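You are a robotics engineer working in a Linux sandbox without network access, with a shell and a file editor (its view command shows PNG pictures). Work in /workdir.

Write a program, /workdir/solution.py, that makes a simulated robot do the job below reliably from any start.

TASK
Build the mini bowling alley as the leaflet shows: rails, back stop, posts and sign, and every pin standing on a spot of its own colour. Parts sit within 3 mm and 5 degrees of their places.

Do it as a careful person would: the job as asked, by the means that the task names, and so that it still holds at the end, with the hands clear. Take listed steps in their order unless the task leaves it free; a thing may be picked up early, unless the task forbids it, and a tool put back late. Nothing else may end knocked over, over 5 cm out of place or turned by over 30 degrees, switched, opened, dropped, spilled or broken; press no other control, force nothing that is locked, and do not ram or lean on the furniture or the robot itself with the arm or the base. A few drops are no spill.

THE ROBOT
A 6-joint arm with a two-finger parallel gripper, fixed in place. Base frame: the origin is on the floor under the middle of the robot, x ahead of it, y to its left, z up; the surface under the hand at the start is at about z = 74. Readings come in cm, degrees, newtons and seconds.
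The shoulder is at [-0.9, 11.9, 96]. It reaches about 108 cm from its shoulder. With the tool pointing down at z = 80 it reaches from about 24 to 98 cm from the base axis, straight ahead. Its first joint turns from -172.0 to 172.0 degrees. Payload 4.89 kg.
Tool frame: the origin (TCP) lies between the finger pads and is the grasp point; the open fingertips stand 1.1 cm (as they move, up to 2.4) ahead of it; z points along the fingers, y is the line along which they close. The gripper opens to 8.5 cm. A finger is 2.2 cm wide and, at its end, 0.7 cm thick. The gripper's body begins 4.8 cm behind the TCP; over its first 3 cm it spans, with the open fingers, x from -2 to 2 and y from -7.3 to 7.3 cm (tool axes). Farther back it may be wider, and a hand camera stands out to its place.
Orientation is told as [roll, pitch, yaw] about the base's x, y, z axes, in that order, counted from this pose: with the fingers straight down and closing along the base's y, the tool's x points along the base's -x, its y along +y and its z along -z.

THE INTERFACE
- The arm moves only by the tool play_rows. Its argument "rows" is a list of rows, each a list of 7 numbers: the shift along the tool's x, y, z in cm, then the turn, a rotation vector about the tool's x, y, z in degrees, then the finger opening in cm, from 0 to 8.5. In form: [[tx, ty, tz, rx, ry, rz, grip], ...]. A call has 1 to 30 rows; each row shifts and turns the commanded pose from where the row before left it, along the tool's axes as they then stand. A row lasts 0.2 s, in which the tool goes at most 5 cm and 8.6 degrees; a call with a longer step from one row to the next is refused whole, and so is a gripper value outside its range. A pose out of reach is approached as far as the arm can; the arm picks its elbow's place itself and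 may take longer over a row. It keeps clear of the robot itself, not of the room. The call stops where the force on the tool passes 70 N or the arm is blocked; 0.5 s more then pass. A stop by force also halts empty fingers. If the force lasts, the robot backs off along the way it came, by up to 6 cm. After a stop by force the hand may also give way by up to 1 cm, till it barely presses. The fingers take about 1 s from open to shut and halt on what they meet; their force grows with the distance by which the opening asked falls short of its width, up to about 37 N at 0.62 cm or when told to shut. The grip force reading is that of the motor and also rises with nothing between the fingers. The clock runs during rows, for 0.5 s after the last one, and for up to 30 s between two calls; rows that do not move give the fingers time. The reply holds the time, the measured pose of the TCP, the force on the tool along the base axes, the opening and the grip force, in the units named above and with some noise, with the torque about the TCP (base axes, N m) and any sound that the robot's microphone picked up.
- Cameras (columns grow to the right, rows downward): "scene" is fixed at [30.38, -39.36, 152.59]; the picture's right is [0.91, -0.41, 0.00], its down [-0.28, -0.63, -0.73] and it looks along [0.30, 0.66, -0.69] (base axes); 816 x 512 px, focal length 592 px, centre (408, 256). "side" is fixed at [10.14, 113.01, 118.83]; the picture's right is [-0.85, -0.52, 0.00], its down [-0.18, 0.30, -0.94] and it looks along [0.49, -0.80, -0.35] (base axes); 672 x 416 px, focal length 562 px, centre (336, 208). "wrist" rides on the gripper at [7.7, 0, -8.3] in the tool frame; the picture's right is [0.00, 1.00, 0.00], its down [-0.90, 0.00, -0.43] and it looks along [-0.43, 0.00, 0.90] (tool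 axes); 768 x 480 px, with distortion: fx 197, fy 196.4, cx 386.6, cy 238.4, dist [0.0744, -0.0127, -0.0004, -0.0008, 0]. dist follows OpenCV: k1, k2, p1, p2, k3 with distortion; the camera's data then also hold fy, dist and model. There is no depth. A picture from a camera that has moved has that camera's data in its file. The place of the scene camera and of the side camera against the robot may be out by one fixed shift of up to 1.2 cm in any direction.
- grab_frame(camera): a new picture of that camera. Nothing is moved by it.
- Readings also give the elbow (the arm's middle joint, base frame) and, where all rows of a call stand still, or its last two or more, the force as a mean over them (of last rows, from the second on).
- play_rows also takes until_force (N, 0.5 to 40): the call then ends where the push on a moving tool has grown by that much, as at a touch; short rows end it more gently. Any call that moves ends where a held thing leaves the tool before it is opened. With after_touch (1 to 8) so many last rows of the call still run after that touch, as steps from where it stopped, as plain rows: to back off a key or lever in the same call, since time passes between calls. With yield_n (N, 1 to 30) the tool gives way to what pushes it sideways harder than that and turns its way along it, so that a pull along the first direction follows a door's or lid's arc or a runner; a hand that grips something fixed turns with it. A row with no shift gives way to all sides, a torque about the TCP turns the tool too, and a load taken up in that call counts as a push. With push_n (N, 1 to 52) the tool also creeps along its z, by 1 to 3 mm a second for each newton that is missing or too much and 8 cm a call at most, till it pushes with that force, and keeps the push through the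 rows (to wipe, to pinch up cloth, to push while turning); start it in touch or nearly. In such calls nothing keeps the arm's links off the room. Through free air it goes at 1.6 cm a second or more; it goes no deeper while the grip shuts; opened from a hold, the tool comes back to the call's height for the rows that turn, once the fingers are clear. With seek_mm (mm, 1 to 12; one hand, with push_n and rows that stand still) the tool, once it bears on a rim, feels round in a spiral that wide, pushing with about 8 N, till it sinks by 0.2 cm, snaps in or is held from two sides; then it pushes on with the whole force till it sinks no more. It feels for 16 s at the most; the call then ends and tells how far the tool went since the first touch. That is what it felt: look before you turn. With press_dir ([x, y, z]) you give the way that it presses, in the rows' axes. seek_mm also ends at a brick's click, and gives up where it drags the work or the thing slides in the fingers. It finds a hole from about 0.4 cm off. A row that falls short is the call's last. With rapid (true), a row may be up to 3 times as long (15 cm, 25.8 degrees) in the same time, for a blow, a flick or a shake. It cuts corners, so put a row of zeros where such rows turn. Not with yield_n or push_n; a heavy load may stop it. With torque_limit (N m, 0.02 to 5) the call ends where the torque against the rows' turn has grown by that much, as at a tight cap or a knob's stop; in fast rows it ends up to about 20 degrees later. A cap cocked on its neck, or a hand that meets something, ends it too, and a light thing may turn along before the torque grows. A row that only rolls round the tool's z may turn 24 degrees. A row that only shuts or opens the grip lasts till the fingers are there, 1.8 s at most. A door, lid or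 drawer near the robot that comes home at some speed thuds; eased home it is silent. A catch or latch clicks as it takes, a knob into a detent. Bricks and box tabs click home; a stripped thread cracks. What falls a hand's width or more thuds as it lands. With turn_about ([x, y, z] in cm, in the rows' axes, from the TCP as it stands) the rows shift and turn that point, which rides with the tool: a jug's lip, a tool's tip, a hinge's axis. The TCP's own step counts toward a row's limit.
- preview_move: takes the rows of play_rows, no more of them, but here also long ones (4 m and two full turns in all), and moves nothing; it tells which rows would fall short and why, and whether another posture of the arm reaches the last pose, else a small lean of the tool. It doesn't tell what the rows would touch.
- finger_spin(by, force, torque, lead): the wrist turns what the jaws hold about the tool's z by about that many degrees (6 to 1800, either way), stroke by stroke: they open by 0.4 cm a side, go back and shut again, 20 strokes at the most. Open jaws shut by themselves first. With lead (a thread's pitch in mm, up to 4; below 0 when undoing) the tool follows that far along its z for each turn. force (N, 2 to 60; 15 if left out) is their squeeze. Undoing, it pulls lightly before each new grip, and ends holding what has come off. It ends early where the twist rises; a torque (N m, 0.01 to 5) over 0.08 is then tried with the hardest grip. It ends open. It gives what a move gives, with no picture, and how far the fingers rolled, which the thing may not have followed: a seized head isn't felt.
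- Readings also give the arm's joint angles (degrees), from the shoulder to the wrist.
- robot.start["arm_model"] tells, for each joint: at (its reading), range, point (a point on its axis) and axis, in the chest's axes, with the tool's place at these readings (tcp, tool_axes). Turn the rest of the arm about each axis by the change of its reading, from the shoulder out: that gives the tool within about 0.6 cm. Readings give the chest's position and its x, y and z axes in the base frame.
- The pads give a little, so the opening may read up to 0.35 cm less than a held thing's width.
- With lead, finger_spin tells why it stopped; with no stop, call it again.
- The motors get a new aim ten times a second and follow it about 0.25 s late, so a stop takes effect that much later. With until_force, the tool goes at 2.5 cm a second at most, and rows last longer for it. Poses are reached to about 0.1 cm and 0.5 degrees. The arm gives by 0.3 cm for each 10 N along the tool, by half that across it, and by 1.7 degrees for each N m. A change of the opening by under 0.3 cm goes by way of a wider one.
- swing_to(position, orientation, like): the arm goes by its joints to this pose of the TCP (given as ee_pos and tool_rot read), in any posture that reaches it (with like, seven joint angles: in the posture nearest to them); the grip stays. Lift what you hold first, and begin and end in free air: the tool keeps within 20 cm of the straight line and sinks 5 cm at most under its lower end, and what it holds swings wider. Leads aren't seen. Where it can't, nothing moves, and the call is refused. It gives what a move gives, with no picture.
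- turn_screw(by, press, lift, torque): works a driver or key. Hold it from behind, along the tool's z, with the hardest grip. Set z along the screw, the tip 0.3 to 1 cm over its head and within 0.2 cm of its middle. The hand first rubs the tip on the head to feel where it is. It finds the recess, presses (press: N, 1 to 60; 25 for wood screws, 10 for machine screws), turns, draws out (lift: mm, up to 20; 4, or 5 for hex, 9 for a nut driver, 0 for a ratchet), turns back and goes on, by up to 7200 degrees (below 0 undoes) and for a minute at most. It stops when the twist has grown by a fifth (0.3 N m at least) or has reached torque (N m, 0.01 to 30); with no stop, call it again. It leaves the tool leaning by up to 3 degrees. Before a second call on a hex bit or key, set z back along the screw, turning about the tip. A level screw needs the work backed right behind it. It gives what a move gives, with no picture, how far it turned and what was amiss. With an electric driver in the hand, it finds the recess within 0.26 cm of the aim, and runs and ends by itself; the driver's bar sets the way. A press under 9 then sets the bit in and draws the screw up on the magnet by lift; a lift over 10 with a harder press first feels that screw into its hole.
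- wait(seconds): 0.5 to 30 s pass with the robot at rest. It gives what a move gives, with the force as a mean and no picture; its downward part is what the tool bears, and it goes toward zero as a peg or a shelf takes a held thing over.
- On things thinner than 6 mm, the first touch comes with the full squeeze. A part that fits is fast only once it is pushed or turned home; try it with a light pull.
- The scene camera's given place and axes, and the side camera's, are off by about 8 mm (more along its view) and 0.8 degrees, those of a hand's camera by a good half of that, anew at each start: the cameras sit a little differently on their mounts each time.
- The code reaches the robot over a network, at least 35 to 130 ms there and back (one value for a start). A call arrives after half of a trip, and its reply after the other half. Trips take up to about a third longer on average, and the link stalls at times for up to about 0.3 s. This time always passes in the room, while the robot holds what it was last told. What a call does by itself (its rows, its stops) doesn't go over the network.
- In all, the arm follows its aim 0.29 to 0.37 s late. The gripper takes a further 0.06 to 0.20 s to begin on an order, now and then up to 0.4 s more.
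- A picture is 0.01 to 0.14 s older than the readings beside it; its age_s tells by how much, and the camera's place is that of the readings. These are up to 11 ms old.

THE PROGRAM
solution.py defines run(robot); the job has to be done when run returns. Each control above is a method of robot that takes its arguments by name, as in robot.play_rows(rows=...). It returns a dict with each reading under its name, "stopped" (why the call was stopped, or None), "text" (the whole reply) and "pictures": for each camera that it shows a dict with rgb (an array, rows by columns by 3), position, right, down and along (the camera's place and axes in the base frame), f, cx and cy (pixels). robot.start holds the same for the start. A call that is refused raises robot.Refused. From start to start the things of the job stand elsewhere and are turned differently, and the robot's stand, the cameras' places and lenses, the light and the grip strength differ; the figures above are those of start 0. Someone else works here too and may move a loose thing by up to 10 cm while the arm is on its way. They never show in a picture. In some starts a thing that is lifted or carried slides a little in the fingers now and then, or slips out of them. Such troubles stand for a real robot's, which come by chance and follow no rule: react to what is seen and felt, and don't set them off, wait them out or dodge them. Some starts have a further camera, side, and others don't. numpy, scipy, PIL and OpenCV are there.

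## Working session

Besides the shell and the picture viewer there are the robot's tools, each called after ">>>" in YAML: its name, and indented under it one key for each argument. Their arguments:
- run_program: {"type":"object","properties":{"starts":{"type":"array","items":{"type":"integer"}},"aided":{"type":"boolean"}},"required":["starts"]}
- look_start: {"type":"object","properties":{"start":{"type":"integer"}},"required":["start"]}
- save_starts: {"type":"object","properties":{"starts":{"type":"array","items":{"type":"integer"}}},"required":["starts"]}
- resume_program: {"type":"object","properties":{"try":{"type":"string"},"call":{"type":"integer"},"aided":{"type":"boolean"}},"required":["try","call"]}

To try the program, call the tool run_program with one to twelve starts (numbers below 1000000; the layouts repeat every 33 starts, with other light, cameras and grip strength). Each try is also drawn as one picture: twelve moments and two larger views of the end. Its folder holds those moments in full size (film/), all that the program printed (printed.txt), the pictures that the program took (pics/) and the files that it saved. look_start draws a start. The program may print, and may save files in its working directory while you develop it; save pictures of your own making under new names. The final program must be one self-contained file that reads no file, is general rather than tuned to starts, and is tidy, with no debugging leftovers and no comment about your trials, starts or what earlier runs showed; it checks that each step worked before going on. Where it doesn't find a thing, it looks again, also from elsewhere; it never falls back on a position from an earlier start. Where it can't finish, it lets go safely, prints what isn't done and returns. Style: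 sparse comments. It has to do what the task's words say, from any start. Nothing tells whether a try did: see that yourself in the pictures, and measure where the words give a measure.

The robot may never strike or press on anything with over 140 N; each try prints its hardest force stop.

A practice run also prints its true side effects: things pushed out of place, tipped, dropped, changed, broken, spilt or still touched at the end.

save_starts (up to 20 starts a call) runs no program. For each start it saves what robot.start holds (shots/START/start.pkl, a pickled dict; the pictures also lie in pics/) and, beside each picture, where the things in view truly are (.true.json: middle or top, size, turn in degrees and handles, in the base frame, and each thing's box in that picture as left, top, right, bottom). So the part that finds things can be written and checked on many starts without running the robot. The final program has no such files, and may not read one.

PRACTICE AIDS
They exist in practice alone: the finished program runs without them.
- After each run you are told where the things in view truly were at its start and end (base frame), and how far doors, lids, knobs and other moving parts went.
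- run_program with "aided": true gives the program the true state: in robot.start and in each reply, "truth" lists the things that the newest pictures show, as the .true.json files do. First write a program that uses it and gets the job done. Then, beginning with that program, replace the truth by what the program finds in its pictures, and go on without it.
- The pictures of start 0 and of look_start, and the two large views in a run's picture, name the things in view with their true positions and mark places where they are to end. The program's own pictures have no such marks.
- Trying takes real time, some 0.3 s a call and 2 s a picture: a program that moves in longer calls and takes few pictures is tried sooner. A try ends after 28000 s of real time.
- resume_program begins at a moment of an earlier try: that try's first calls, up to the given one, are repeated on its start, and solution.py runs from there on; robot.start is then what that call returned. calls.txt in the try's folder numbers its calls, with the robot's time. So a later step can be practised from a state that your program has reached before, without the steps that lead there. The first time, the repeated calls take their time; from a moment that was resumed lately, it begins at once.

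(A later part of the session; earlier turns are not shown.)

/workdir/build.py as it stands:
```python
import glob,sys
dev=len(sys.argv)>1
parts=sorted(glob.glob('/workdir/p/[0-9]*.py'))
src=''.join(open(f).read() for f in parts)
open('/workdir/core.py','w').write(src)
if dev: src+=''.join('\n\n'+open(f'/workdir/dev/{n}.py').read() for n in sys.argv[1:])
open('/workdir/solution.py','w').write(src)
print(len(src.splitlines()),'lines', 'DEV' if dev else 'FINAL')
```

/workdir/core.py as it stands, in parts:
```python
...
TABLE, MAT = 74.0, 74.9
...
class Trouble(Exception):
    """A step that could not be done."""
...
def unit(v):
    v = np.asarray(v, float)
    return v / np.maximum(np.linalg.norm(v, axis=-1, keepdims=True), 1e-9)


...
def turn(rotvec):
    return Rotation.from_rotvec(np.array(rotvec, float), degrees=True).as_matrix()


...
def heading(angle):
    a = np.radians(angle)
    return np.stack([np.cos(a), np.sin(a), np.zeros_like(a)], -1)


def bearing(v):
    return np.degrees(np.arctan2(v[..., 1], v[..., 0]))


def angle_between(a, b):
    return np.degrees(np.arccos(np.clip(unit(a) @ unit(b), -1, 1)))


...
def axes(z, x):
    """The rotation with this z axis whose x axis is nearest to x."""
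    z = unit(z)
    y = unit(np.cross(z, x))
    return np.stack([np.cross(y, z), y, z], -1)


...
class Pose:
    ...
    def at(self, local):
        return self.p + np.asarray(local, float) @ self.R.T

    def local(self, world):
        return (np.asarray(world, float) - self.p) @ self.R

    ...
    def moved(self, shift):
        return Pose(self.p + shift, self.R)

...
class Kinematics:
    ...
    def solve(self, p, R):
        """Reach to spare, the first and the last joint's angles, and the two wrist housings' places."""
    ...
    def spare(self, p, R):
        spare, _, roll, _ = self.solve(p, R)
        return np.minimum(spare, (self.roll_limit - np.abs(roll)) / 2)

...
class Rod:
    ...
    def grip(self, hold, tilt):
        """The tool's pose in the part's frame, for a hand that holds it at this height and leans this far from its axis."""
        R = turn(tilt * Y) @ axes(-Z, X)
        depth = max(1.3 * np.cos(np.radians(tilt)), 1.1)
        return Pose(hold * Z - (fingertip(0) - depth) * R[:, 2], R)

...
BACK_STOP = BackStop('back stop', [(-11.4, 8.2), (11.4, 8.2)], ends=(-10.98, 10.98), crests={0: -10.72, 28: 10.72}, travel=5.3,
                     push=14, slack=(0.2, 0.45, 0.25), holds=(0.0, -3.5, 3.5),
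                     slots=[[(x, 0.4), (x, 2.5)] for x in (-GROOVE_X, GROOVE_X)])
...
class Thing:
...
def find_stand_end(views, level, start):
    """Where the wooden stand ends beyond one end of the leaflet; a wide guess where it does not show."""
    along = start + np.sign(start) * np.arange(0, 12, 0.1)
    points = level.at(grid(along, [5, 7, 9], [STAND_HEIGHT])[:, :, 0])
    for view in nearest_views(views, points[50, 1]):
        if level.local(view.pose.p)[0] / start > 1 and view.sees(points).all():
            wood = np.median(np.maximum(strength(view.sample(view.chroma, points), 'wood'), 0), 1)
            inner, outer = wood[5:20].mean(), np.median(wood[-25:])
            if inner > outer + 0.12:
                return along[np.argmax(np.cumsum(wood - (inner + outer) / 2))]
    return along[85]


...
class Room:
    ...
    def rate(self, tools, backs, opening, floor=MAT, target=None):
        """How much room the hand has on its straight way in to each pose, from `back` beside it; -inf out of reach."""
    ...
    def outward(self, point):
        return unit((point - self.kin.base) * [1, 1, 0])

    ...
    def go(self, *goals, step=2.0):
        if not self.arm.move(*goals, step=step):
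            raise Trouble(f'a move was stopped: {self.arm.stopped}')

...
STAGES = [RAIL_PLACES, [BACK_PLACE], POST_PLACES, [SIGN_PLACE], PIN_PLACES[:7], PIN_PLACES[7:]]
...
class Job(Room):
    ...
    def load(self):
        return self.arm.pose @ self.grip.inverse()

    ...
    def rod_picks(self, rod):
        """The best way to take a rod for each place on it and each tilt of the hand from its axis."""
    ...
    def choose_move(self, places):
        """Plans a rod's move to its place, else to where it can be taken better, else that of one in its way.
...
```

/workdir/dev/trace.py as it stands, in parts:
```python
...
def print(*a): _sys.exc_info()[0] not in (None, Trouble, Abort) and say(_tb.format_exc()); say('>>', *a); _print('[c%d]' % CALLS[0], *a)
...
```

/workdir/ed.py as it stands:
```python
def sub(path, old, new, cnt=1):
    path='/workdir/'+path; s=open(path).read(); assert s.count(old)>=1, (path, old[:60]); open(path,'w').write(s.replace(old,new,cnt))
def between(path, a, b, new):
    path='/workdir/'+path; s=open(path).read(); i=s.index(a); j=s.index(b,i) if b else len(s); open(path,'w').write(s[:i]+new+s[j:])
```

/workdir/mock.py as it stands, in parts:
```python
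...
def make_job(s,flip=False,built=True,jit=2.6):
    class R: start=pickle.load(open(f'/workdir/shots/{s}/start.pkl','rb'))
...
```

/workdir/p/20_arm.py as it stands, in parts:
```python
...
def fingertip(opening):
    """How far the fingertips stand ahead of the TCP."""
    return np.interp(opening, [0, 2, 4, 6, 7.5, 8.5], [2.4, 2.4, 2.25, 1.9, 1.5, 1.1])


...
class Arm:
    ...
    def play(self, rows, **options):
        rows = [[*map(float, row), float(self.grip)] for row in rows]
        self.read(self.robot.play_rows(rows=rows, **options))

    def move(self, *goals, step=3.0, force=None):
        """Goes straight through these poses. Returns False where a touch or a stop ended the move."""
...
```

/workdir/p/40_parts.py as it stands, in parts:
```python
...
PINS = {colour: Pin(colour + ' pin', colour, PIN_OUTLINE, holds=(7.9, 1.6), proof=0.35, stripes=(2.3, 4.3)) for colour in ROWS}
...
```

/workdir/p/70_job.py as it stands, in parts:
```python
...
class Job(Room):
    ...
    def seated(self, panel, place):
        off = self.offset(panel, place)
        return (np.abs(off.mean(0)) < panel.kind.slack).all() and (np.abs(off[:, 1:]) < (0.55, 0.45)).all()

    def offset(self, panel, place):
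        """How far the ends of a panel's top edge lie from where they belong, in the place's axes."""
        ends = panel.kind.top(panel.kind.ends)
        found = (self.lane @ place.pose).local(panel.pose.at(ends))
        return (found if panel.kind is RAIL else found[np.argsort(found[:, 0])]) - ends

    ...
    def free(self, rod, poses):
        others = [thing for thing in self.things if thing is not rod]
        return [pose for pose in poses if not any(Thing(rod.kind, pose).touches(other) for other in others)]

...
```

>>> run_program:
  starts: [353,354,356]
  aided: true

```text
start 353: the program ran to its end; ended at 701 s after 481 calls; force stops 0; side effects: none; picture: runs/060_start353/film.png
truly, at the start (base frame, cm): side rail middle [55.0, -60.7, 78.2], turned -135.0 degrees; side rail middle [58.0, -63.6, 78.2], turned -135.0 degrees; back stop middle [31.5, -74.6, 79.3], turned -45.0 degrees; dowel post middle [19.4, -79.5, 81.6], turned -135.0 degrees; dowel post middle [23.7, -83.8, 81.6], turned -135.0 degrees; strike sign middle [11.6, -73.7, 77.6], turned -43.0 degrees; red bottle pin middle [63.5, -20.4, 79.1], turned 54.0 degrees; yellow bottle pin middle [77.4, -43.4, 79.1], turned -123.0 degrees; yellow bottle pin middle [74.1, -14.5, 78.2], turned 159.0 degrees; green bottle pin middle [68.0, -16.7, 79.1], turned 142.0 degrees; green bottle pin middle [89.5, -49.6, 78.2], turned -63.0 degrees; green bottle pin middle [57.4, -26.7, 79.1], turned -6.0 degrees; blue bottle pin middle [66.5, -29.6, 79.1], turned 118.0 degrees; blue bottle pin middle [73.2, -21.3, 79.1], turned -161.0 degrees; blue bottle pin middle [86.8, -42.5, 78.2], turned 78.0 degrees; blue bottle pin middle [88.4, -20.6, 78.2], turned 141.0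 degrees
truly, at the end (base frame, cm): side rail middle [38.5, -43.0, 78.4], turned -135.0 degrees; side rail middle [52.4, -56.8, 78.4], turned -135.0 degrees; back stop middle [33.0, -62.3, 80.4], turned -45.0 degrees; dowel post middle [35.7, -69.6, 83.0], turned -135.0 degrees; dowel post middle [25.8, -59.7, 83.0], turned 92.0 degrees; strike sign middle [30.7, -64.6, 88.5], turned -45.0 degrees; red bottle pin middle [43.9, -51.4, 80.5], turned 9.0 degrees; yellow bottle pin middle [39.6, -52.5, 80.5], turned -123.0 degrees; yellow bottle pin middle [42.9, -55.7, 80.5], turned 155.0 degrees; green bottle pin middle [35.3, -53.7, 80.5], turned 171.0 degrees; green bottle pin middle [41.6, -60.0, 80.5], turned -169.0 degrees; green bottle pin middle [38.3, -56.9, 80.5], turned 8.0 degrees; blue bottle pin middle [30.9, -54.8, 80.5], turned 28.0 degrees; blue bottle pin middle [37.3, -61.2, 80.5], turned 94.0 degrees; blue bottle pin middle [34.1, -58.0, 80.5], turned -147.0 degrees; blue bottle pin middle [40.4, -64.4, 80.5], turned 71.0 degrees
[c261] pin: it slipped out
[c413] pin: it slipped out
[c479] The bowling alley is built.
[c479] errors r0.12 r0.18 b0.06 p0.07 p0.07 s0.06 b0.06 b0.04 b0.02 b0.09 g0.03 g0.17 g0.07 y0.04 y0.09 r0.09

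start 354: the program ran to its end; ended at 1025 s after 618 calls; force stops 0; side effects: none; picture: runs/060_start354/film.png
truly, at the start (base frame, cm): side rail middle [71.8, 26.0, 78.2], turned -90.0 degrees; side rail middle [76.0, 26.0, 78.2], turned -90.0 degrees; back stop middle [65.0, -0.5, 79.3], turned 0.0 degrees; dowel post middle [60.0, -12.5, 81.6], turned -90.0 degrees; dowel post middle [66.0, -12.5, 81.6], turned -90.0 degrees; strike sign middle [66.5, -6.5, 77.6], turned 0.0 degrees; red bottle pin middle [43.1, 74.1, 78.2], turned 108.0 degrees; yellow bottle pin middle [83.8, 58.5, 75.5], turned -90.0 degrees; yellow bottle pin middle [56.7, 66.2, 79.1], turned 8.0 degrees; green bottle pin middle [62.0, 65.5, 79.1], turned -90.0 degrees; green bottle pin middle [49.4, 62.9, 79.1], turned -134.0 degrees; green bottle pin middle [67.4, 76.0, 78.2], turned -169.0 degrees; blue bottle pin middle [48.6, 51.6, 79.1], turned 106.0 degrees; blue bottle pin middle [37.9, 58.7, 78.2], turned 123.0 degrees; blue bottle pin middle [61.1, 52.0, 79.1], turned 176.0 degrees; blue bottle pin middle [59.1, 57.9, 79.1], turned 39.0 degrees
truly, at the end (base frame, cm): side rail middle [47.5, 26.2, 78.4], turned -89.0 degrees; side rail middle [67.1, 26.4, 78.4], turned -89.0 degrees; back stop middle [57.5, 8.7, 80.4], turned 1.0 degrees; dowel post middle [64.5, 5.7, 83.0], turned -89.0 degrees; dowel post middle [50.5, 5.5, 83.0], turned -89.0 degrees; strike sign middle [57.5, 5.5, 88.5], turned 0.0 degrees; red bottle pin middle [57.4, 24.3, 80.5], turned 94.0 degrees; yellow bottle pin middle [95.1, 60.5, 75.5], turned -173.0 degrees; yellow bottle pin middle [55.2, 20.3, 80.5], turned 9.0 degrees; green bottle pin middle [52.8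, 16.6, 80.5], turned -134.0 degrees; green bottle pin middle [57.4, 16.7, 80.5], turned -135.0 degrees; green bottle pin middle [61.8, 16.5, 80.5], turned 75.0 degrees; blue bottle pin middle [64.2, 12.8, 80.5], turned 29.0 degrees; blue bottle pin middle [59.7, 12.7, 80.5], turned 107.0 degrees; blue bottle pin middle [50.8, 12.5, 80.5], turned 176.0 degrees; blue bottle pin middle [55.2, 12.5, 80.5], turned 55.0 degrees
[c116] back stop: a move was stopped: stopped in row 7: the held thing left the tool; the commanded pose is now the measured one
[c326] pin: it slipped out
[c360] pin: a move was stopped: stopped in row 6: the held thing left the tool; the commanded pose is now the measured one
[c475] pin: a move was stopped: test drop
[c500] pin: no room for the hand
[c510] pin: no room for the hand
[c520] pin: no room for the hand
[c530] pin: no room for the hand
[c540] pin: no room for the hand
[c550] pin: no room for the hand
[c560] pin: no room for the hand
[c570] pin: no room for the hand
[c580] pin: no room for the hand
[c606] pin: no room for the hand
[c616] pin: no room for the hand
[c616] ABORT troubles
[c616] errors r0.06 r0.05 b0.09 p0.07 p0.10 s0.06 b0.13 b0.13 b0.04 b0.08 g0.16 g0.16 g0.15 y0.15 y4.42 r0.09

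start 356: the program ran to its end; ended at 1380 s after 1021 calls; force stops 0; side effects: none; picture: runs/060_start356/film.png
truly, at the start (base frame, cm): side rail middle [71.8, 21.0, 78.2], turned -90.0 degrees; side rail middle [76.0, 21.0, 78.2], turned -90.0 degrees; back stop middle [65.0, -5.5, 79.3], turned 0.0 degrees; dowel post middle [60.0, -17.5, 81.6], turned -90.0 degrees; dowel post middle [66.0, -17.5, 81.6], turned -90.0 degrees; strike sign middle [52.0, -27.0, 76.7], turned 2.0 degrees; red bottle pin middle [60.1, 45.8, 79.1], turned -3.0 degrees; yellow bottle pin middle [67.6, 56.1, 79.1], turned 169.0 degrees; yellow bottle pin middle [51.1, 53.9, 79.1], turned 14.0 degrees; green bottle pin middle [46.4, 48.6, 79.1], turned -153.0 degrees; green bottle pin middle [47.7, 69.5, 78.2], turned -67.0 degrees; green bottle pin middle [66.1, 62.5, 79.1], turned 2.0 degrees; blue bottle pin middle [56.9, 51.3, 79.1], turned 13.0 degrees; blue bottle pin middle [56.6, 60.9, 79.1], turned -90.0 degrees; blue bottle pin middle [79.2, 66.9, 78.2], turned 37.0 degrees; blue bottle pin middle [48.2, 62.9, 79.1], turned -26.0 degrees
truly, at the end (base frame, cm): side rail middle [47.3, 22.1, 78.4], turned -90.0 degrees; side rail middle [66.9, 22.1, 78.4], turned -90.0 degrees; back stop middle [57.1, 4.4, 80.4], turned 0.0 degrees; dowel post middle [64.1, 1.4, 83.0], turned -90.0 degrees; dowel post middle [50.1, 1.4, 83.0], turned 120.0 degrees; strike sign middle [57.0, 1.4, 88.5], turned 0.0 degrees; red bottle pin middle [57.1, 20.1, 80.5], turned -48.0 degrees; yellow bottle pin middle [54.8, 16.2, 80.5], turned 169.0 degrees; yellow bottle pin middle [59.3, 16.2, 80.5], turned 79.0 degrees; green bottle pin middle [52.6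, 12.4, 80.5], turned -138.0 degrees; green bottle pin middle [56.9, 12.2, 80.5], turned -112.0 degrees; green bottle pin middle [61.5, 12.3, 80.5], turned 32.0 degrees; blue bottle pin middle [54.9, 8.4, 80.5], turned 12.0 degrees; blue bottle pin middle [50.3, 8.5, 80.5], turned -75.0 degrees; blue bottle pin middle [63.8, 8.5, 80.5], turned -122.0 degrees; blue bottle pin middle [59.3, 8.3, 80.5], turned 16.0 degrees
[c309] pin: a move was stopped: test drop
[c419] pin: things are not as last seen
[c494] pin: things are not as last seen
[c545] pin: a move was stopped: test drop
[c617] back stop: no room for the hand
[c671] back stop: no room for the hand
[c725] back stop: no room for the hand
[c779] back stop: no room for the hand
[c833] back stop: no room for the hand
[c887] back stop: no room for the hand
[c941] back stop: no room for the hand
[c995] back stop: no room for the hand
[c1019] Not done: back stop
[c1019] errors r0.04 r0.05 b0.21/3 p0.07 p0.08 s0.08 b0.04 b0.12 b0.17 b0.04 g0.06 g0.23 g0.09 y0.07 y0.07 r0.07
```

```bash
cd /workdir && grep -n -B4 -A8 "DROP yellow" runs/060_start354/trace.txt | cut -c1-250; grep -n "back stop" runs/060_start356/trace.txt | cut -c1-160 | head -12; grep -n -A14 "DROP" runs/060_start356/trace.txt | cut -c1-260; grep -n "slack" p/40_parts.py
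```

```text
94-[529 c458 p161] lower short -0.01 F [ 0.59 -0.51  0.1 ] stopped in r
95-[531 c460 p161] lower short -0.02 F [-0.4  0.   0.7] stopped in r
96-[533 c462 p161] lower short -0.03 F [ 0.09 -0.5   0.5 ] stopped in r
97-[543 c468 p163] take yellow pin [22.64 32.76 -0.78] tilt 138/49 s -1.7 open 2.4 e[ 0.03 -0.01 -0.02] t91.0/90
98:[552 c474 p164] DROP yellow pin [12.77 25.87  9.49]
99-[552 c475 p164] >> pin: a move was stopped: test drop
100-[552 c475 p164] let_go
101-[561 c485 p168] pins b*(0.07,-0.10) b*(-0.04,-0.04) b*(-0.01,0.12) g*(-0.14,-0.02) g*(-0.05,0.10) y*(0.09,-0.15) r(-13.70,48.72) b*(-0.08,0.09) g*(0.03,0.11) yL(37.56,38.74)
102-[568 c487 p169] take red pin [-13.78  48.72  -2.34] tilt 0/0 s 0.0 open 3.6 e[-0.11 -0.    0.05] t0.0/0
103-[576 c494 p171] load red pin d [-0. -0.  0.] [-0.  0. -0.] at [-0.02 -1.11  9.82] e[0.03 0.01 0.01] t0.3/0
104-[579 c497 p171] lower short -0.05 F [-0.81 -0.59  0.  ] stopped in r
105-[592 c500 p172] >> pin: no room for the hand
106-[592 c500 p172] let_go
24:[225 c163 p73] panel back stop True [  7.97 -26.94  -1.05] yaw 0.2 e[ 0.03 -0.09  0.08] t0.1/0 dyaw 0.1
25:[225 c163 p73] take back stop [  7.97 -26.94  -1.05] tilt 0/0 s -0.0 open 2.0 e[ 0.03 -0.09  0.08] t0.1/0 dyaw 0.1
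26:[234 c170 p75] load back stop d [ 0.  0. -0.] [-0. -0. -0.] at [  0.02 -16.89   8.81] e[-0.01  0.06  0.14] t0.2/0 dyaw -0.1
28:[245 c175 p76] load back stop d [-0.02  0.   -0.01] [-0.    0.15 -0.  ] at [ -0.01 -16.7    0.03] e[0.06 0.05 0.06] t0.2/0 dyaw -0.1
29:[251 c182 p78] panel back stop True [  0.04 -16.8   -0.  ] yaw -0.1 e[-0.01 -0.05  0.02] t0.0/0 dyaw -0.2
113:[694 c597 p213] panel back stop True [  0.01 -17.22  -0.04] yaw 0.2 e[-0.03 -0.27 -0.02] t0.1/3 dyaw 0.1
114:[698 c601 p215] panel back stop True [  0.04 -17.25   0.01] yaw 0.2 e[-0.01 -0.3   0.04] t0.0/3 dyaw 0.1
117:[713 c617 p223] panel back stop True [  0.02 -17.21   0.01] yaw 0.1 e[-0.03 -0.26  0.04] t0.0/3 dyaw 0.1
118:[713 c617 p223] >> back stop: no room for the hand
122:[773 c671 p249] panel back stop True [ -0.01 -17.24  -0.02] yaw 0.1 e[-0.05 -0.29  0.  ] t0.1/3 dyaw 0.1
123:[773 c671 p249] >> back stop: no room for the hand
127:[828 c725 p275] panel back stop True [  0.01 -17.21  -0.04] yaw 0.1 e[-0.03 -0.26 -0.02] t0.1/3 dyaw 0.1
58:[382 c308 p114] DROP blue pin [  7.43 -12.45  19.2 ]
59-[383 c309 p114] >> pin: a move was stopped: test drop
60-[383 c309 p114] let_go
61-[393 c319 p118] pins b*(0.04,-0.04) b*(0.11,0.00) b(1.89,-12.66) g(-10.64,27.28) g(8.99,41.21) g(-9.21,48.08) y(10.48,34.82) y(-6.10,32.54) r(3.02,24.52)
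62-[434 c367 p142] stock bl* bl* bl gr gr gr ye ye re ra* ra* ba* si* po* po* blL
63-[434 c367 p142] loose [('bl', [4.9, -13.2, 1.5], 'e[-0.07  0.03  0.07] t90.4/90')] racks 11
64-[441 c369 p143] take blue pin [  1.87 -12.67   0.  ] tilt 0/0 s 0.0 open 3.6 e[0.03 0.08 0.07] t0.0/0
65-[449 c376 p145] load blue pin d [-0. -0.  0.] [ 0.  0. -0.] at [-7.1  27.01  8.38] e[-0.02  0.05  0.05] t0.2/1
66-[453 c379 p145] lower short 0.01 F [ 1.1 -0.1  0.3] stopped in r
67-[468 c384 p147] take blue pin [  8.08 -10.58   1.56] tilt 91/27 s 2.3 open 3.4 e[-0.27 -0.22 -0.03] t91.5/90
68-[478 c392 p149] load blue pin d [-0.  0.  0.] [-0. -0.  0.] at [-3.07  7.98 11.42] e[0.21 0.24 0.05] t90.0/88
69-[481 c395 p149] lower short 0.14 F [0.3 0.7 0.8] stopped in r
70-[484 c397 p149] lower short 0.15 F [-0.1  0.1  0.4] stopped in r
71-[489 c402 p151] take blue pin [-6.85 27.1  -1.4 ] tilt 0/0 s 0.0 open 3.6 e[0.04 0.05 0.07] t0.0/0
72-[498 c409 p153] load blue pin d [-0.  0.  0.] [ 0. -0.  0.] at [  2.44 -12.85  10.13] e[ 0.1  -0.03  0.01] t0.3/1
--
101:[645 c544 p195] DROP yellow pin [ 3.9  -2.43 22.82]
102-[645 c545 p195] >> pin: a move was stopped: test drop
103-[645 c545 p195] let_go
104-[654 c555 p199] pins b*(0.09,-0.01) b*(-0.04,-0.04) g*(0.07,0.09) g*(-0.05,-0.04) g*(-0.14,-0.14) y*(0.04,-0.00) r(2.97,24.51) b*(-0.03,0.08) b*(0.05,0.05) y(3.49,-2.92)
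105-[656 c557 p200] take yellow pin [ 3.5 -2.9  0. ] tilt 0/0 s 0.0 open 3.6 e[0.06 0.05 0.07] t0.0/0
106-[662 c564 p202] load yellow pin None at [ 2.3  -5.   10.01] e[-0.03  0.06  0.08] t0.1/0
107-[666 c567 p202] lower short 0.01 F [-0.4  0.2  0.2] stopped in r
108-[670 c572 p204] take red pin [ 2.99 24.51 -1.42] tilt 0/0 s 0.0 open 3.6 e[-0.02  0.05  0.05] t0.0/0
109-[676 c579 p206] load red pin d [ 0. -0. -0.] [-0. -0.  0.] at [-0.12 -1.17  9.9 ] e[-0.04 -0.01 -0.03] t0.2/0
110-[680 c582 p206] lower short -0.03 F [-0.3 -0.   1. ] stopped in r
111-[686 c589 p209] panel rail True [-9.67  0.7  -0.9 ] yaw 90.0 e[ 0.1  -0.04  0.08] t0.0/0 dyaw 0.0
112-[690 c593 p211] panel rail True [ 9.9   0.74 -0.85] yaw 90.0 e[ 0.07 -0.03  0.13] t0.1/0 dyaw -0.0
113-[694 c597 p213] panel back stop True [  0.01 -17.22  -0.04] yaw 0.2 e[-0.03 -0.27 -0.02] t0.1/3 dyaw 0.1
114-[698 c601 p215] panel back stop True [  0.04 -17.25   0.01] yaw 0.2 e[-0.01 -0.3   0.04] t0.0/3 dyaw 0.1
115-[701 c605 p217] panel sign True [ -0.06 -20.03   9.54] yaw 0.2 e[-0.01 -0.08  0.11] t0.1/0 dyaw 0.1
234:    def __init__(self, name, top_line, ends, crests, travel, push, slack, holds, slots=(), thickness=0.3):
237:        self.ends, self.travel, self.push, self.slack = np.array(ends), travel, push, slack
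533:             crests={0: -16.42, 13: -6.48, 26: 3.1, 46: 18.42}, travel=GROOVE_DEPTH, push=5, slack=(0.27, 0.35, 0.25),
536:                     push=14, slack=(0.2, 0.45, 0.25), holds=(0.0, -3.5, 3.5),
539:            slack=(0.35, 0.35, 0.4), holds=(0.0, -3.0, 3.0), thickness=1.6)
```

```bash
cd /workdir; cp -r p p_bak_ctx15; cat mock.py; grep -n "^class Rod" -A62 p/40_parts.py; grep -n "^class Pin" -A12 p/40_parts.py; grep -n "^PINS\|^POST" -A2 p/40_parts.py; sed -n 1,22p p/30_lane.py; python - <<'EOF'
import pickle
L=pickle.load(open('/workdir/runs/060_start356/log.pkl','rb'))
last=None
for i,v in enumerate(L['views']):
    for t in v['truth'] or []:
        if 'back' in t['name'] and t['tilt']!=last: last=t['tilt']; print(i,last,v['tag'])
EOF
```

```text
from off import *
def make_job(s,flip=False,built=True,jit=2.6):
    class R: start=pickle.load(open(f'/workdir/shots/{s}/start.pkl','rb'))
    j=Job(R()); o,a=true_lane(s); j.lane=L=Pose(o,turn(np.degrees(a)*Z))
    up=L.R@[np.sin(np.radians(30)),0,np.cos(np.radians(30))]; normal=L.R@[np.cos(np.radians(30)),0,-np.sin(np.radians(30))]
    import core; core.find_stand_end=lambda v,l,s: np.sign(s)*26.2; j.fence_off([],Pose(L.at([18.3,jit,-2.3]),axes(up,unit(np.cross(normal,Z)))),20.7); j.fixtures[1].pose=j.fixtures[1].pose.moved(-jit*L.y)
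    for t in truth(s):
        if 'pin' in t['name']:
            k=PINS[t['name'].split()[0]]; c=np.array(t['centre'])
            if t['tilt']<45: j.things.append(Thing(k,Pose(c-4.22*Z)))
            else:
                d=heading(t['yaw']+90.); d=d*np.sign(d@(c-L.at([4.6,30,0])))*(-1 if flip else 1)
                j.things.append(Thing(k,Pose(c-4.25*d,axes(d,Z))))
    if built:
        for st in STAGES[:4]:
            for p in st: t=Thing(p.kind,L@p.pose); t.place=p; j.things.append(t)
    def go(*goals,step=2): j.arm.aim=j.arm.pose=goals[-1]
    j.go=go
    go(Pose(L.at([0,-10,26]),axes(-Z,-X)))
    return j
def dry(j,verbose=False):
    out=[]
    for st in STAGES[4:]:
        for _ in range(30):
            if not j.empty(st): break
            try:
                (rod,pick,pose),place=j.choose_move(j.empty(st))
                room,tool,back,j.arm.grip=pick[:4]; j.arm.opening=j.arm.grip
                j.travel(tool.moved(back)); j.go(tool)
                rod.pose=Pose(rod.pose.p,axes(rod.pose.z,np.cross(rod.pose.z,tool.y))); rod.moves+=1
                j.held,j.grip,rod.place=rod,rod.pose.inverse()@tool,None; j.arm.opening=rod.kind.width(pick.hold)
                tilt=angle_between(tool.z,-rod.pose.z)
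                j.go(tool.moved(5*Z))
                if not rod.upright: j.travel((pose@j.grip).moved(10*Z))
                j.travel((pose@j.grip).moved(3*Z)); j.held=None
                was=rod.upright; rod.pose,rod.place=pose,place; j.go((pose@j.grip)@Pose(-5*Z))
                if not place or not was or room<0.4: out.append('%s%s%.0f%s(%.1f)'%(rod.kind.name[0],'' if was else 'L' if pick.hold>5 else 'Lbody',tilt,'' if place else '>S' if rod.upright else '>L',room))
            except Trouble as e:
                out.append('TROUBLE %s: %s'%(e,[(t.kind.name[0],j.lane.local(t.middle)[:2].round(0).tolist(),round(norm((t.middle-j.kin.base)[:2]))) for t in j.things if not t.place and any(p.kind is t.kind for p in st)])); j.held=None; break
    return out
if __name__=='__main__':
    import sys
    from multiprocessing import Pool
    def one(a):
        t=time.time(); j=make_job(*a)
        if a[1] and all(t.upright for t in j.things): return None
        r=dry(j); return '%s %s %.0fs %s'%(a[0],'flip' if a[1] else '',time.time()-t,' '.join(r))
    ss=[int(a) for a in sys.argv[1:]] or range(33)
    with Pool(2) as p:
        for r in p.imap(one,[(s,f) for s in ss for f in (False,True)]):
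            if r: print(r,flush=True)
57:class Rod:
58-    """A turned part. Its frame lies in the middle of its foot, with z along its axis."""
59-
60-    def __init__(self, name, colour, outline, holds, proof, stripes=(-1, -1)):
61-        self.name, self.colour, self.holds, self.proof, self.stripes = name, colour, holds, proof, stripes
62-        self.outline = np.array(outline, float)
63-        self.length, self.radius = self.outline[-1, 1], self.outline[:, 0].max()
64-        edges = np.diff(self.outline, axis=0)
65-        slopes = bearing(edges) - 90
66-        rings = []
67-        for start, edge, slope, after in zip(self.outline, edges, slopes, np.r_[slopes[1:], 90]):
68-            rings += [(*(start + t * edge), slope) for t in np.linspace(0, 1, int(norm(edge) / 0.3) + 2)]
69-            rings += [(*(start + edge), a) for a in np.arange(slope, after, 12)[1:]]
70-        r, h, slope = (column[:, None, None] for column in np.array(rings).T)
71-        around = heading(np.arange(0, 360, 7.5))
72-        self.skin = r * around + h * Z
73-        self.normals = np.cos(np.radians(slope)) * around + np.sin(np.radians(slope)) * Z
74-
75-    def width(self, h):
76-        return 2 * np.interp(h, self.outline[1:-1, 1], self.outline[1:-1, 0])
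77-
78-    def plain(self, h):
79-        return (h < self.stripes[0]) | (h > self.stripes[1])
80-
81-    def grip(self, hold, tilt):
82-        """The tool's pose in the part's frame, for a hand that holds it at this height and leans this far from its axis."""
83-        R = turn(tilt * Y) @ axes(-Z, X)
84-        depth = max(1.3 * np.cos(np.radians(tilt)), 1.1)
85-        return Pose(hold * Z - (fingertip(0) - depth) * R[:, 2], R)
86-
87-    def balls(self):
88-        h = np.linspace(0.6 * self.radius, self.length - 0.5, 9)
89-        return np.c_[0 * h, 0 * h, h, np.maximum(self.width(h), self.width(h + 1)) / 2]
90-
91-    def solids(self, pose):
92-        body = self.outline[self.outline[:, 0] > 0.9 * self.radius, 1].max()
93-        top = self.width(self.length - 0.6) / 2
94-        return [Solid(pose, 0.5 * self.radius * Z, (body - 0.4) * Z, self.radius),
95-                Solid(pose, (body - 0.4) * Z, (self.length - 0.4) * Z, top + 0.05)]
96-
97-    def edges(self, view, pose, span):
98-        """The outline's points in sight, their normals, how far out from them an edge shows, and if it is a clean one."""
99-        eye = pose.local(view.pose.p)
100-        facing = ((self.skin - eye) * self.normals).sum(-1) > 0
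101-        rim = facing != np.roll(facing, 1, 1)
102-        rim[1:] |= facing[1:] != facing[:-1]
103-        rim &= self.plain(self.skin[..., 2])
104-        points, normals = self.skin[rim], self.normals[rim]
105-        keep = np.unique(np.round(view.pixel(pose.at(points)) / 2) @ [1e4, 1], return_index=True)[1]
106-        points, rays = points[keep], unit(points[keep] - eye)
107-        normals = unit(normals[keep] - rays * (normals[keep] * rays).sum(-1, keepdims=True))
108-        sight = points + 0.3 * normals - eye
109-        h = np.linspace(0, self.length, 18)
110-        crossings = eye + sight[:, None] * ((h - eye[2]) / (sight[:, 2:] + 1e-9))[..., None]
111-        outermost = (norm(crossings[..., :2]) > self.width(h) / 2).all(1)
112-        points, normals = points[outermost], normals[outermost]
113-        t = np.arange(-min(span, 0.9 * self.radius), span + 0.01, 0.04)
114-        pixels = view.pixel(pose.at(points[:, None] + normals[:, None] * t[:, None]))
115-        painted = paint(sample(view.chroma, pixels), self.colour)
116-        rough = t[np.argmax(np.cumsum(painted - 0.5, 1), 1)]
117-        slope = (np.gradient(sample(view.rgb, pixels), axis=1) ** 2).sum(-1) + 1e-6
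118-        slope *= np.exp(-((t - rough[:, None]) / 0.2) ** 2)
119-        inner = t < rough[:, None]
163:class Pin(Rod):
164-    RINGS = np.array([2.55, 3.05, 3.45, 3.8, 4.3])
165-
166-    def fit_top(self, views, pose):
167-        """The pose of a standing pin, told by its flat top, and how well the views agree on it."""
168-        top = pose.at((self.length - 0.03) * Z)
169-        found = [(view, find_circle(view, top, 0.885, (0.5, 0.35, 0.25, 0.25), least=0.6))
170-                 for view in views if angle_between(view.pose.p - top, Z) < 60]
171-        shifts = np.array([centre - top for view, centre in found if centre is not None and norm(centre - top) < 0.9
172-                           and strength(view.sample(view.chroma, centre), self.colour) > 0.12])
173-        if len(shifts) == 0:
174-            return pose, 0.0
175-        misses = norm(shifts - np.median(shifts, 0))
529:PINS = {colour: Pin(colour + ' pin', colour, PIN_OUTLINE, holds=(7.9, 1.6), proof=0.35, stripes=(2.3, 4.3)) for colour in ROWS}
530:POST = Post('post', 'wood', [(0, 0), (0.4, 0), (0.5, 0.15), (0.5, 13.35), (0.4, 13.5), (0, 13.5)], holds=(10.8, 12.4, 8.8),
531-            proof=0.7)
532-RAIL = Panel('rail', [(-19.2, 6.1), (-6.7, 6.1), (2.9, 3.1), (19.2, 3.1)], ends=(-19.24, 18.6),


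# ---------------------------------------------------------------- the lane

SPOTS = np.array([(4.5 * (i - (3 - row) / 2), -12.88 + 3.897 * row, 0) for row in range(4) for i in range(4 - row)])
SPOT_COLOURS = [ROWS[row] for row in range(4) for _ in range(4 - row)]
SPOT_RADIUS = 1.65
LANE_RISE = 2.3
GROOVE_X, GROOVE_MIDDLE, GROOVE_DEPTH = 9.8, 0.73, 0.9
HOLE_X, HOLE_Y, HOLE_DEPTH = 7.0, -20.0, 3.0
SLOT_Y = -16.75
LANE_BOXES = (((-11, -22, -2), (11, 22, 0)), ((-9, -21.3, 0), (9, -18.7, HOLE_DEPTH)))
SLEEVE_DEPTH = 4.05
MAT_SPAN = -11.8, 21.0, 43.0


def search_lane(view, middle, reach, cell):
    """The best match of the spots' pattern in a picture, as (score from 0 to 1, the lane's pose)."""
    steps = np.arange(-reach, reach, cell)
    points = grid(middle[0] + steps, middle[1] + steps, [middle[2]])[:, :, 0]
    chroma, clear = view.sample(view.chroma, points), view.sample(view.clear, points)
    inner = disc(1.2 / cell)
0 0 find_lane
114 4 look_at_pins
147 3 take
```

```bash
cd /workdir && grep -n "^PIN_OUTLINE" -A2 p/40_parts.py; cat > mc.py <<'EOF'
from mock import *
import sys
from multiprocessing import Pool
def cases(j):
    L=j.lane; m,t=MAT-L.p[2],TABLE-L.p[2]
    C=[]
    for d in (0,180):
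        C+=[('back',x,-15.05,0,d) for x in (-5.3,0,4)]
        C+=[('rail in',s*8.1,y,0,d+90) for s in (-1,1) for y in (-12.3,-5,12)]
        C+=[('left out',-13.4,y,t,d+90) for y in (-12,10)]+[('right out',12.55,y,m,d+90) for y in (-14,0,17)]
        C+=[('front',3,23.55,m,d),('stand end',27,27.7,t,d),('stand end',38,27.7,t,d),('stand face',19.6,20,m,d+90),('stand face',19.6,0,m,d+90)]
        for r in (106,110,114,118):
            for b in np.arange(-90,90,1.):
                q=L.local(np.r_[j.kin.base[:2],0]+r*heading(b))
                if q[1]>40: break
            a=b-bearing(L.x)
            C+=[('far%d'%r,q[0],q[1],t,d+a+k) for k in (0,45,90)]
    return C
def setup(s):
    j=make_job(s); j.things=[t for t in j.things if t.place]; return j
def put(j,c):
    j.things=[t for t in j.things if t.place]
    d=j.lane.R@heading(float(c[4])); pin=Thing(PINS['blue'],Pose(j.lane.at(c[1:4])+1.5*Z-4.2*d,axes(d,Z))); j.things.append(pin); return pin
def one(a):
    s,i=a; j=setup(s); c=cases(j)[i]; pin=put(j,c); t=time.time()
    try:
        (rod,pick,pose),place=j.choose_move(STAGES[4]); r='ok %.1f %s'%(pick.room,bool(place))
    except Trouble as e: r='NO'
    return '%d %s (%.0f,%.0f) %.0f: %s %.0fs'%(i,c[0],c[1],c[2],c[4],r,time.time()-t)
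if __name__=='__main__':
    s=int(sys.argv[1]); n=len(cases(setup(s)))
    with Pool(2) as p: print(' | '.join(p.imap(one,[(s,i) for i in range(n)])))
EOF
nproc; time python mc.py 24
```

```text
527:PIN_OUTLINE = [(0, 0), (1.3, 0), (1.43, 0.15), (1.48, 4.0), (1.42, 4.6), (1.27, 5.2), (1.03, 5.85), (0.82, 6.4),
528-               (0.74, 6.85), (0.74, 7.25), (0.9, 7.27), (0.9, 8.4), (0.82, 8.5), (0, 8.5)]
529-PINS = {colour: Pin(colour + ' pin', colour, PIN_OUTLINE, holds=(7.9, 1.6), proof=0.35, stripes=(2.3, 4.3)) for colour in ROWS}
2
0 back (-5,-15) 0: NO 6s | 1 back (0,-15) 0: NO 6s | 2 back (4,-15) 0: NO 6s | 3 rail in (-8,-12) 90: ok 0.3 False 4s | 4 rail in (-8,-5) 90: ok 0.5 False 2s | 5 rail in (-8,12) 90: ok 0.5 False 3s | 6 rail in (8,-12) 90: ok 0.3 False 4s | 7 rail in (8,-5) 90: ok 0.5 False 2s | 8 rail in (8,12) 90: ok 0.5 False 3s | 9 left out (-13,-12) 90: ok 0.4 True 2s | 10 left out (-13,10) 90: ok 0.4 True 2s | 11 right out (13,-14) 90: ok -0.4 True 4s | 12 right out (13,0) 90: ok -0.5 True 4s | 13 right out (13,17) 90: ok -0.4 False 6s | 14 front (3,24) 0: ok 0.6 False 2s | 15 stand end (27,28) 0: NO 6s | 16 stand end (38,28) 0: NO 5s | 17 stand face (20,20) 90: ok -0.4 True 4s | 18 stand face (20,0) 90: ok -0.4 True 5s | 19 far106 (31,41) 39: ok 1.2 False 2s | 20 far106 (31,41) 84: ok 1.2 False 2s | 21 far106 (31,41) 129: NO 6s | 22 far110 (36,40) 37: NO 6s | 23 far110 (36,40) 82: NO 6s | 24 far110 (36,40) 127: NO 6s | 25 far114 (41,41) 36: NO 6s | 26 far114 (41,41) 81: NO 6s | 27 far114 (41,41) 126: NO 6s | 28 far118 (45,42) 35: NO 6s | 29 far118 (45,42) 80: NO 6s | 30 far118 (45,42) 125: NO 6s | 31 back (-5,-15) 180: NO 6s | 32 back (0,-15) 180: NO 5s | 33 back (4,-15) 180: NO 5s | 34 rail in (-8,-12) 270: ok 0.5 False 2s | 35 rail in (-8,-5) 270: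 ok 0.5 False 2s | 36 rail in (-8,12) 270: ok 0.5 False 2s | 37 rail in (8,-12) 270: ok 0.5 False 2s | 38 rail in (8,-5) 270: ok 0.5 False 2s | 39 rail in (8,12) 270: ok 0.5 False 2s | 40 left out (-13,-12) 270: ok 0.2 False 4s | 41 left out (-13,10) 270: ok 0.3 False 4s | 42 right out (13,-14) 270: ok -0.5 False 5s | 43 right out (13,0) 270: ok -0.4 True 4s | 44 right out (13,17) 270: ok -0.5 True 4s | 45 front (3,24) 180: ok 0.7 False 2s | 46 stand end (27,28) 180: NO 6s | 47 stand end (38,28) 180: NO 6s | 48 stand face (20,20) 270: ok -0.4 True 4s | 49 stand face (20,0) 270: NO 6s | 50 far106 (31,41) 219: ok 1.1 True 0s | 51 far106 (31,41) 264: ok 1.2 True 0s | 52 far106 (31,41) 309: NO 6s | 53 far110 (36,40) 217: NO 6s | 54 far110 (36,40) 262: NO 6s | 55 far110 (36,40) 307: NO 5s | 56 far114 (41,41) 216: NO 5s | 57 far114 (41,41) 261: NO 5s | 58 far114 (41,41) 306: NO 5s | 59 far118 (45,42) 215: NO 5s | 60 far118 (45,42) 260: NO 6s | 61 far118 (45,42) 305: NO 6s
real	2m15.347s
user	4m24.162s
sys	0m0.209s
```

```bash
cd /workdir && python - <<'EOF'
from mc import *
j=setup(24); k=j.kin
print(k.base,k.length,k.lateral,k.link,k.span)
for tilt in (0,15,30,45,53,60,70,80):
    best=0
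    for b in (0,-10,10):
        R=turn(b*Z)@turn(-tilt*Y)@axes(-Z,X)
        rs=np.arange(90,130,0.2); p=np.c_[rs,0*rs,0*rs+75.0]-2.4*R[:,2]
        ok=k.solve(p,np.broadcast_to(R,(len(p),3,3)))[0]>0.3
        best=max(best,rs[ok].max())
    print(tilt,round(best,1))
EOF
```

```text
[ 6.01  0.   95.99] 24.20142300022768 13.399757201282709 9.999982704720136 (23.0, np.float64(80.71151261073068))
0 97.2
15 103.8
30 109.2
45 112.8
53 113.6
60 113.8
70 113.0
80 111.0
```

```bash
cd /workdir && python - <<'EOF'
from mc import *
j=setup(24); c=cases(j)[21]; pin=put(j,c)
print([(round(p.room,2),p.hold,round(angle_between(p.tool.z,-Z))) for p in j.rod_picks(pin)])
level=Pose(pin.pose.p,axes(pin.pose.z,Z))
for roll in (27,-27,207,153):
  for tilt in (90,-90):
    tool=level@Pose(R=turn(roll*Z))@pin.kind.grip(7.9,tilt)
    back=tool.z*max(TABLE+12-tool.p[2],5)/tool.z[2]
    if tool.z[2]<0: print(roll,tilt,tool.z.round(2),j.kin.solve(tool.p,tool.R)[:3],j.kin.spare(tool.p+back,tool.R))
EOF
```

```text
[]
27 90 [-0.35 -0.29 -0.89] (np.float64(-27.45351902282941), np.float64(34.261721686732706), np.float64(-94.21935613410267)) -33.17417182042087
-27 90 [ 0.35  0.29 -0.89] (np.float64(-3.9398088861655367), np.float64(33.09178085514309), np.float64(-95.2636410040144)) 0.5881516095891612
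207 -90 [-0.35 -0.29 -0.89] (np.float64(-27.45351902282941), np.float64(34.261721686732706), np.float64(85.78064386589733)) -33.17417182042088
153 -90 [ 0.35  0.29 -0.89] (np.float64(-3.9398088861655225), np.float64(33.091780855143085), np.float64(84.7363589959856)) 0.5881516095891612
```

```bash
cd /workdir && cat > e26.py <<'EOF'
from ed import sub as S, between as B
S('p/20_arm.py','''    def feel_for_gap(self, push, width):
        self.play(np.zeros((5, 6)), push_n=push, seek_mm=width, press_dir=(-Z @ self.aim.R).tolist())
        self.aim, self.checks = self.pose, 0
''','''    def press(self, rows, push, **options):
        self.play(rows, push_n=push, press_dir=(-Z @ self.aim.R).tolist(), **options)
        self.aim, self.checks = self.pose, 0

    def feel_for_gap(self, push, width):
        self.press(np.zeros((5, 6)), push, seek_mm=width)

    def stroke(self, shift, push):
        self.press([np.r_[shift @ self.aim.R / 15, 0, 0, 0]] * 15, push)
''')
f='p/70_job.py'
S(f,'''        A pin that lies among the spots comes first.
''','''        A pin that lies among the spots comes first. Where there is no plan, a rod is rolled out for the next try.
''')
S(f,'''                    return plan[1:], None
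        raise Trouble('no room for the hand')
''','''                    return plan[1:], None
        self.roll_out([rod for rod in wanted if not rod.upright])
        raise Trouble('no room for the hand')

    def roll_out(self, rods):
        """Rolls one of these lying rods, under the shut fingertips, toward where it can be gripped."""
        for rod, side in itertools.product(rods, (-1, 1)):
            way = side * unit(np.cross(rod.pose.z, Z))
            pose, rod.pose = rod.pose, rod.pose.moved(5 * way)
            helps = self.free(rod, [rod.pose]) and any(pick.room > 0 for pick in self.rod_picks(rod))
            rod.pose = pose
            for (behind, lean), facing in itertools.product(STROKES if helps else [], (-1, 1)):
                tip = Pose(pose.at(0.35 * rod.kind.length * Z) - behind * way,
                           turn(lean * np.cross(Z, way)) @ axes(-Z, facing * way))
                tool = tip @ Pose(-fingertip(0) * Z)
                if self.rate([tool, tool.moved(5 * way)], 7 * Z, 0, rod.floor - 1, rod).min() > 0.1:
                    self.arm.grip = 0
                    self.travel(tool.moved(7 * Z))
                    self.arm.move(tool.moved(-rod.kind.radius * Z), step=0.25, force=3)
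                    if self.arm.pose.p[2] < tool.p[2] + rod.kind.radius + 0.6:
                        self.arm.stroke(5 * way, 2)
                    return self.go(self.arm.aim.moved(7 * Z))
''')
S(f,'''         BACK_STOP: [Pose((0.9, 3.25, 2.5), axes(0.31 * Z - Y, side * X)) for side in (-1, 1)]}
''','''         BACK_STOP: [Pose((0.9, 3.25, 2.5), axes(0.31 * Z - Y, side * X)) for side in (-1, 1)]}
# How far behind a lying rod's axis the fingertips come down to roll it, and how far the hand leans; the best first.
STROKES = [(2.8, 0), (2.8, 25), (2.8, 45), (1.7, 0), (1.7, 25), (1.7, 50), (0.7, 0), (0.7, 15), (0, 0), (0, 15), (-0.7, 15)]
HOLE_SEARCH = [[(0, 0), (0, 0), (0, 0)], [(0, 0), (0.15, 0), (-0.15, 0)],
               [(0, 0), (0.15, 0.1), (-0.15, -0.1), (0.3, 0), (-0.3, 0), (-0.15, 0.1), (0.15, -0.1)],
               [(x, y) for x in (0, 0.2, -0.2, 0.4, -0.4, 0.6, -0.6) for y in (0, 0.17, -0.17)]]
''')
S(f,'''

HOLE_SEARCH = [[(0, 0), (0, 0), (0, 0)], [(0, 0), (0.15, 0), (-0.15, 0)],
               [(0, 0), (0.15, 0.1), (-0.15, -0.1), (0.3, 0), (-0.3, 0), (-0.15, 0.1), (0.15, -0.1)],
               [(x, y) for x in (0, 0.2, -0.2, 0.4, -0.4, 0.6, -0.6) for y in (0, 0.17, -0.17)]]


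def run''','''

def run''')
S(f,'''    def seated(self, panel, place):
        off = self.offset(panel, place)
''','''    def seated(self, panel, place, leeway=1.0):
        off = self.offset(panel, place) / leeway
''')
S(f,"not self.seated(panel, panel.place) for _ in range(2)","not self.seated(panel, panel.place, 1.25) for _ in range(2)")
EOF
python e26.py && python build.py && cat > mc2.py <<'EOF'
from mc import *
class Done(Exception): pass
def one(i):
    j=setup(24); C=cases(j)
    C+=[('back',0,y,0,d) for y in (-14,-13,-12,-11) for d in (0,)]+[('stand',30,y,TABLE-j.lane.p[2],0) for y in (29,30,31)]
    c=C[i]
    if c[0].startswith('far'):
        v=j.lane.R.T@j.outward(j.lane.at(c[1:4])); c=(c[0]+'-3',c[1]-3*v[0],c[2]-3*v[1],*c[3:])
    pin=put(j,c)
    def travel(goal): raise Done('way %s lean %.0f'%((j.lane.R.T@(pin.pose.at(3*Z)-goal.at(2.4*Z)))[:2].round(1),angle_between(goal.z,-Z)))
    j.travel=travel
    try: (rod,pick,pose),place=j.choose_move(STAGES[4]); r='ok %.1f'%pick.room
    except Trouble: r='NO'
    except Done as e: r=str(e)
    return '%s (%.0f,%.0f) %.0f: %s'%(c[0],c[1],c[2],c[4],r)
with Pool(2) as p: print('\n'.join(p.imap(one,[0,1,33,15,16,49,21,23,24]+list(range(62,69)))))
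EOF
python mc2.py
```

```text
2239 lines FINAL
back (-5,-15) 0: NO
back (0,-15) 0: way [0. 0.] lean 15
back (4,-15) 180: way [-0.  0.] lean 15
stand end (27,28) 0: NO
stand end (38,28) 0: NO
stand face (20,0) 270: way [ 0. -0.] lean 15
far106-3 (29,39) 129: way [-2.2 -1.7] lean 45
far110-3 (34,38) 82: NO
far110-3 (34,38) 127: NO
back (0,-14) 0: ok 0.2
back (0,-13) 0: ok 0.2
back (0,-12) 0: ok 0.2
back (0,-11) 0: ok 0.2
stand (30,29) 0: ok 0.2
stand (30,30) 0: ok -0.4
stand (30,31) 0: ok 0.6
```

```bash
cd /workdir && python - <<'EOF'
from ed import sub as S
f='p/70_job.py'
S(f,'''            for (behind, lean), facing in itertools.product(STROKES if helps else [], (-1, 1)):
                tip = Pose(pose.at(0.35 * rod.kind.length * Z) - behind * way,''','''            for (behind, lean), share, facing in itertools.product(STROKES if helps else [], (0.35, 0.2, 0.5), (-1, 1)):
                tip = Pose(pose.at(share * rod.kind.length * Z) - behind * way,''')
EOF
python build.py; python - <<'EOF'
from mc import *
j=setup(24)
for i in (15,16):
  c=cases(j)[i]; rod=put(j,c); pose=rod.pose; way=j.lane.y
  rod.pose=pose.moved(5*way); print([round(p.room,1) for p in j.rod_picks(rod)]); rod.pose=pose
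  for behind,lean in STROKES[5:]:
    out=[]
    for facing in (-1,1):
        tool=Pose(pose.at(3*Z)-behind*way,turn(lean*np.cross(Z,way))@axes(-Z,facing*way))@Pose(-2.4*Z)
        out.append(j.rate([tool,tool.moved(5*way)],7*Z,0,rod.floor-1,rod).round(2))
    print(behind,lean,out)
EOF
```

```text
2239 lines FINAL
[np.float64(-0.5), np.float64(-0.5), np.float64(0.6), np.float64(0.6), np.float64(-0.1), np.float64(0.0), np.float64(-2.3), np.float64(-3.2), np.float64(1.1), np.float64(1.1), np.float64(1.1), np.float64(1.1), np.float64(-0.1), np.float64(1.1)]
1.7 50 [array([-inf, -inf]), array([-inf, -inf])]
0.7 0 [array([-inf, -inf]), array([-inf, -inf])]
0.7 15 [array([-inf, -inf]), array([-inf, -inf])]
0 0 [array([-inf, -inf]), array([-inf, -inf])]
0 15 [array([-inf, -inf]), array([-inf, -inf])]
-0.7 15 [array([-inf, -inf]), array([-inf, -inf])]
[np.float64(-1.1), np.float64(-1.1), np.float64(-1.8), np.float64(-1.8)]
1.7 50 [array([-inf, -inf]), array([-inf, -inf])]
0.7 0 [array([-inf, -inf]), array([-inf, -inf])]
0.7 15 [array([-inf, -inf]), array([-inf, -inf])]
0 0 [array([-inf, -inf]), array([-inf, -inf])]
0 15 [array([-inf, -inf]), array([-inf, -inf])]
-0.7 15 [array([-inf, -inf]), array([-inf, -inf])]
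```

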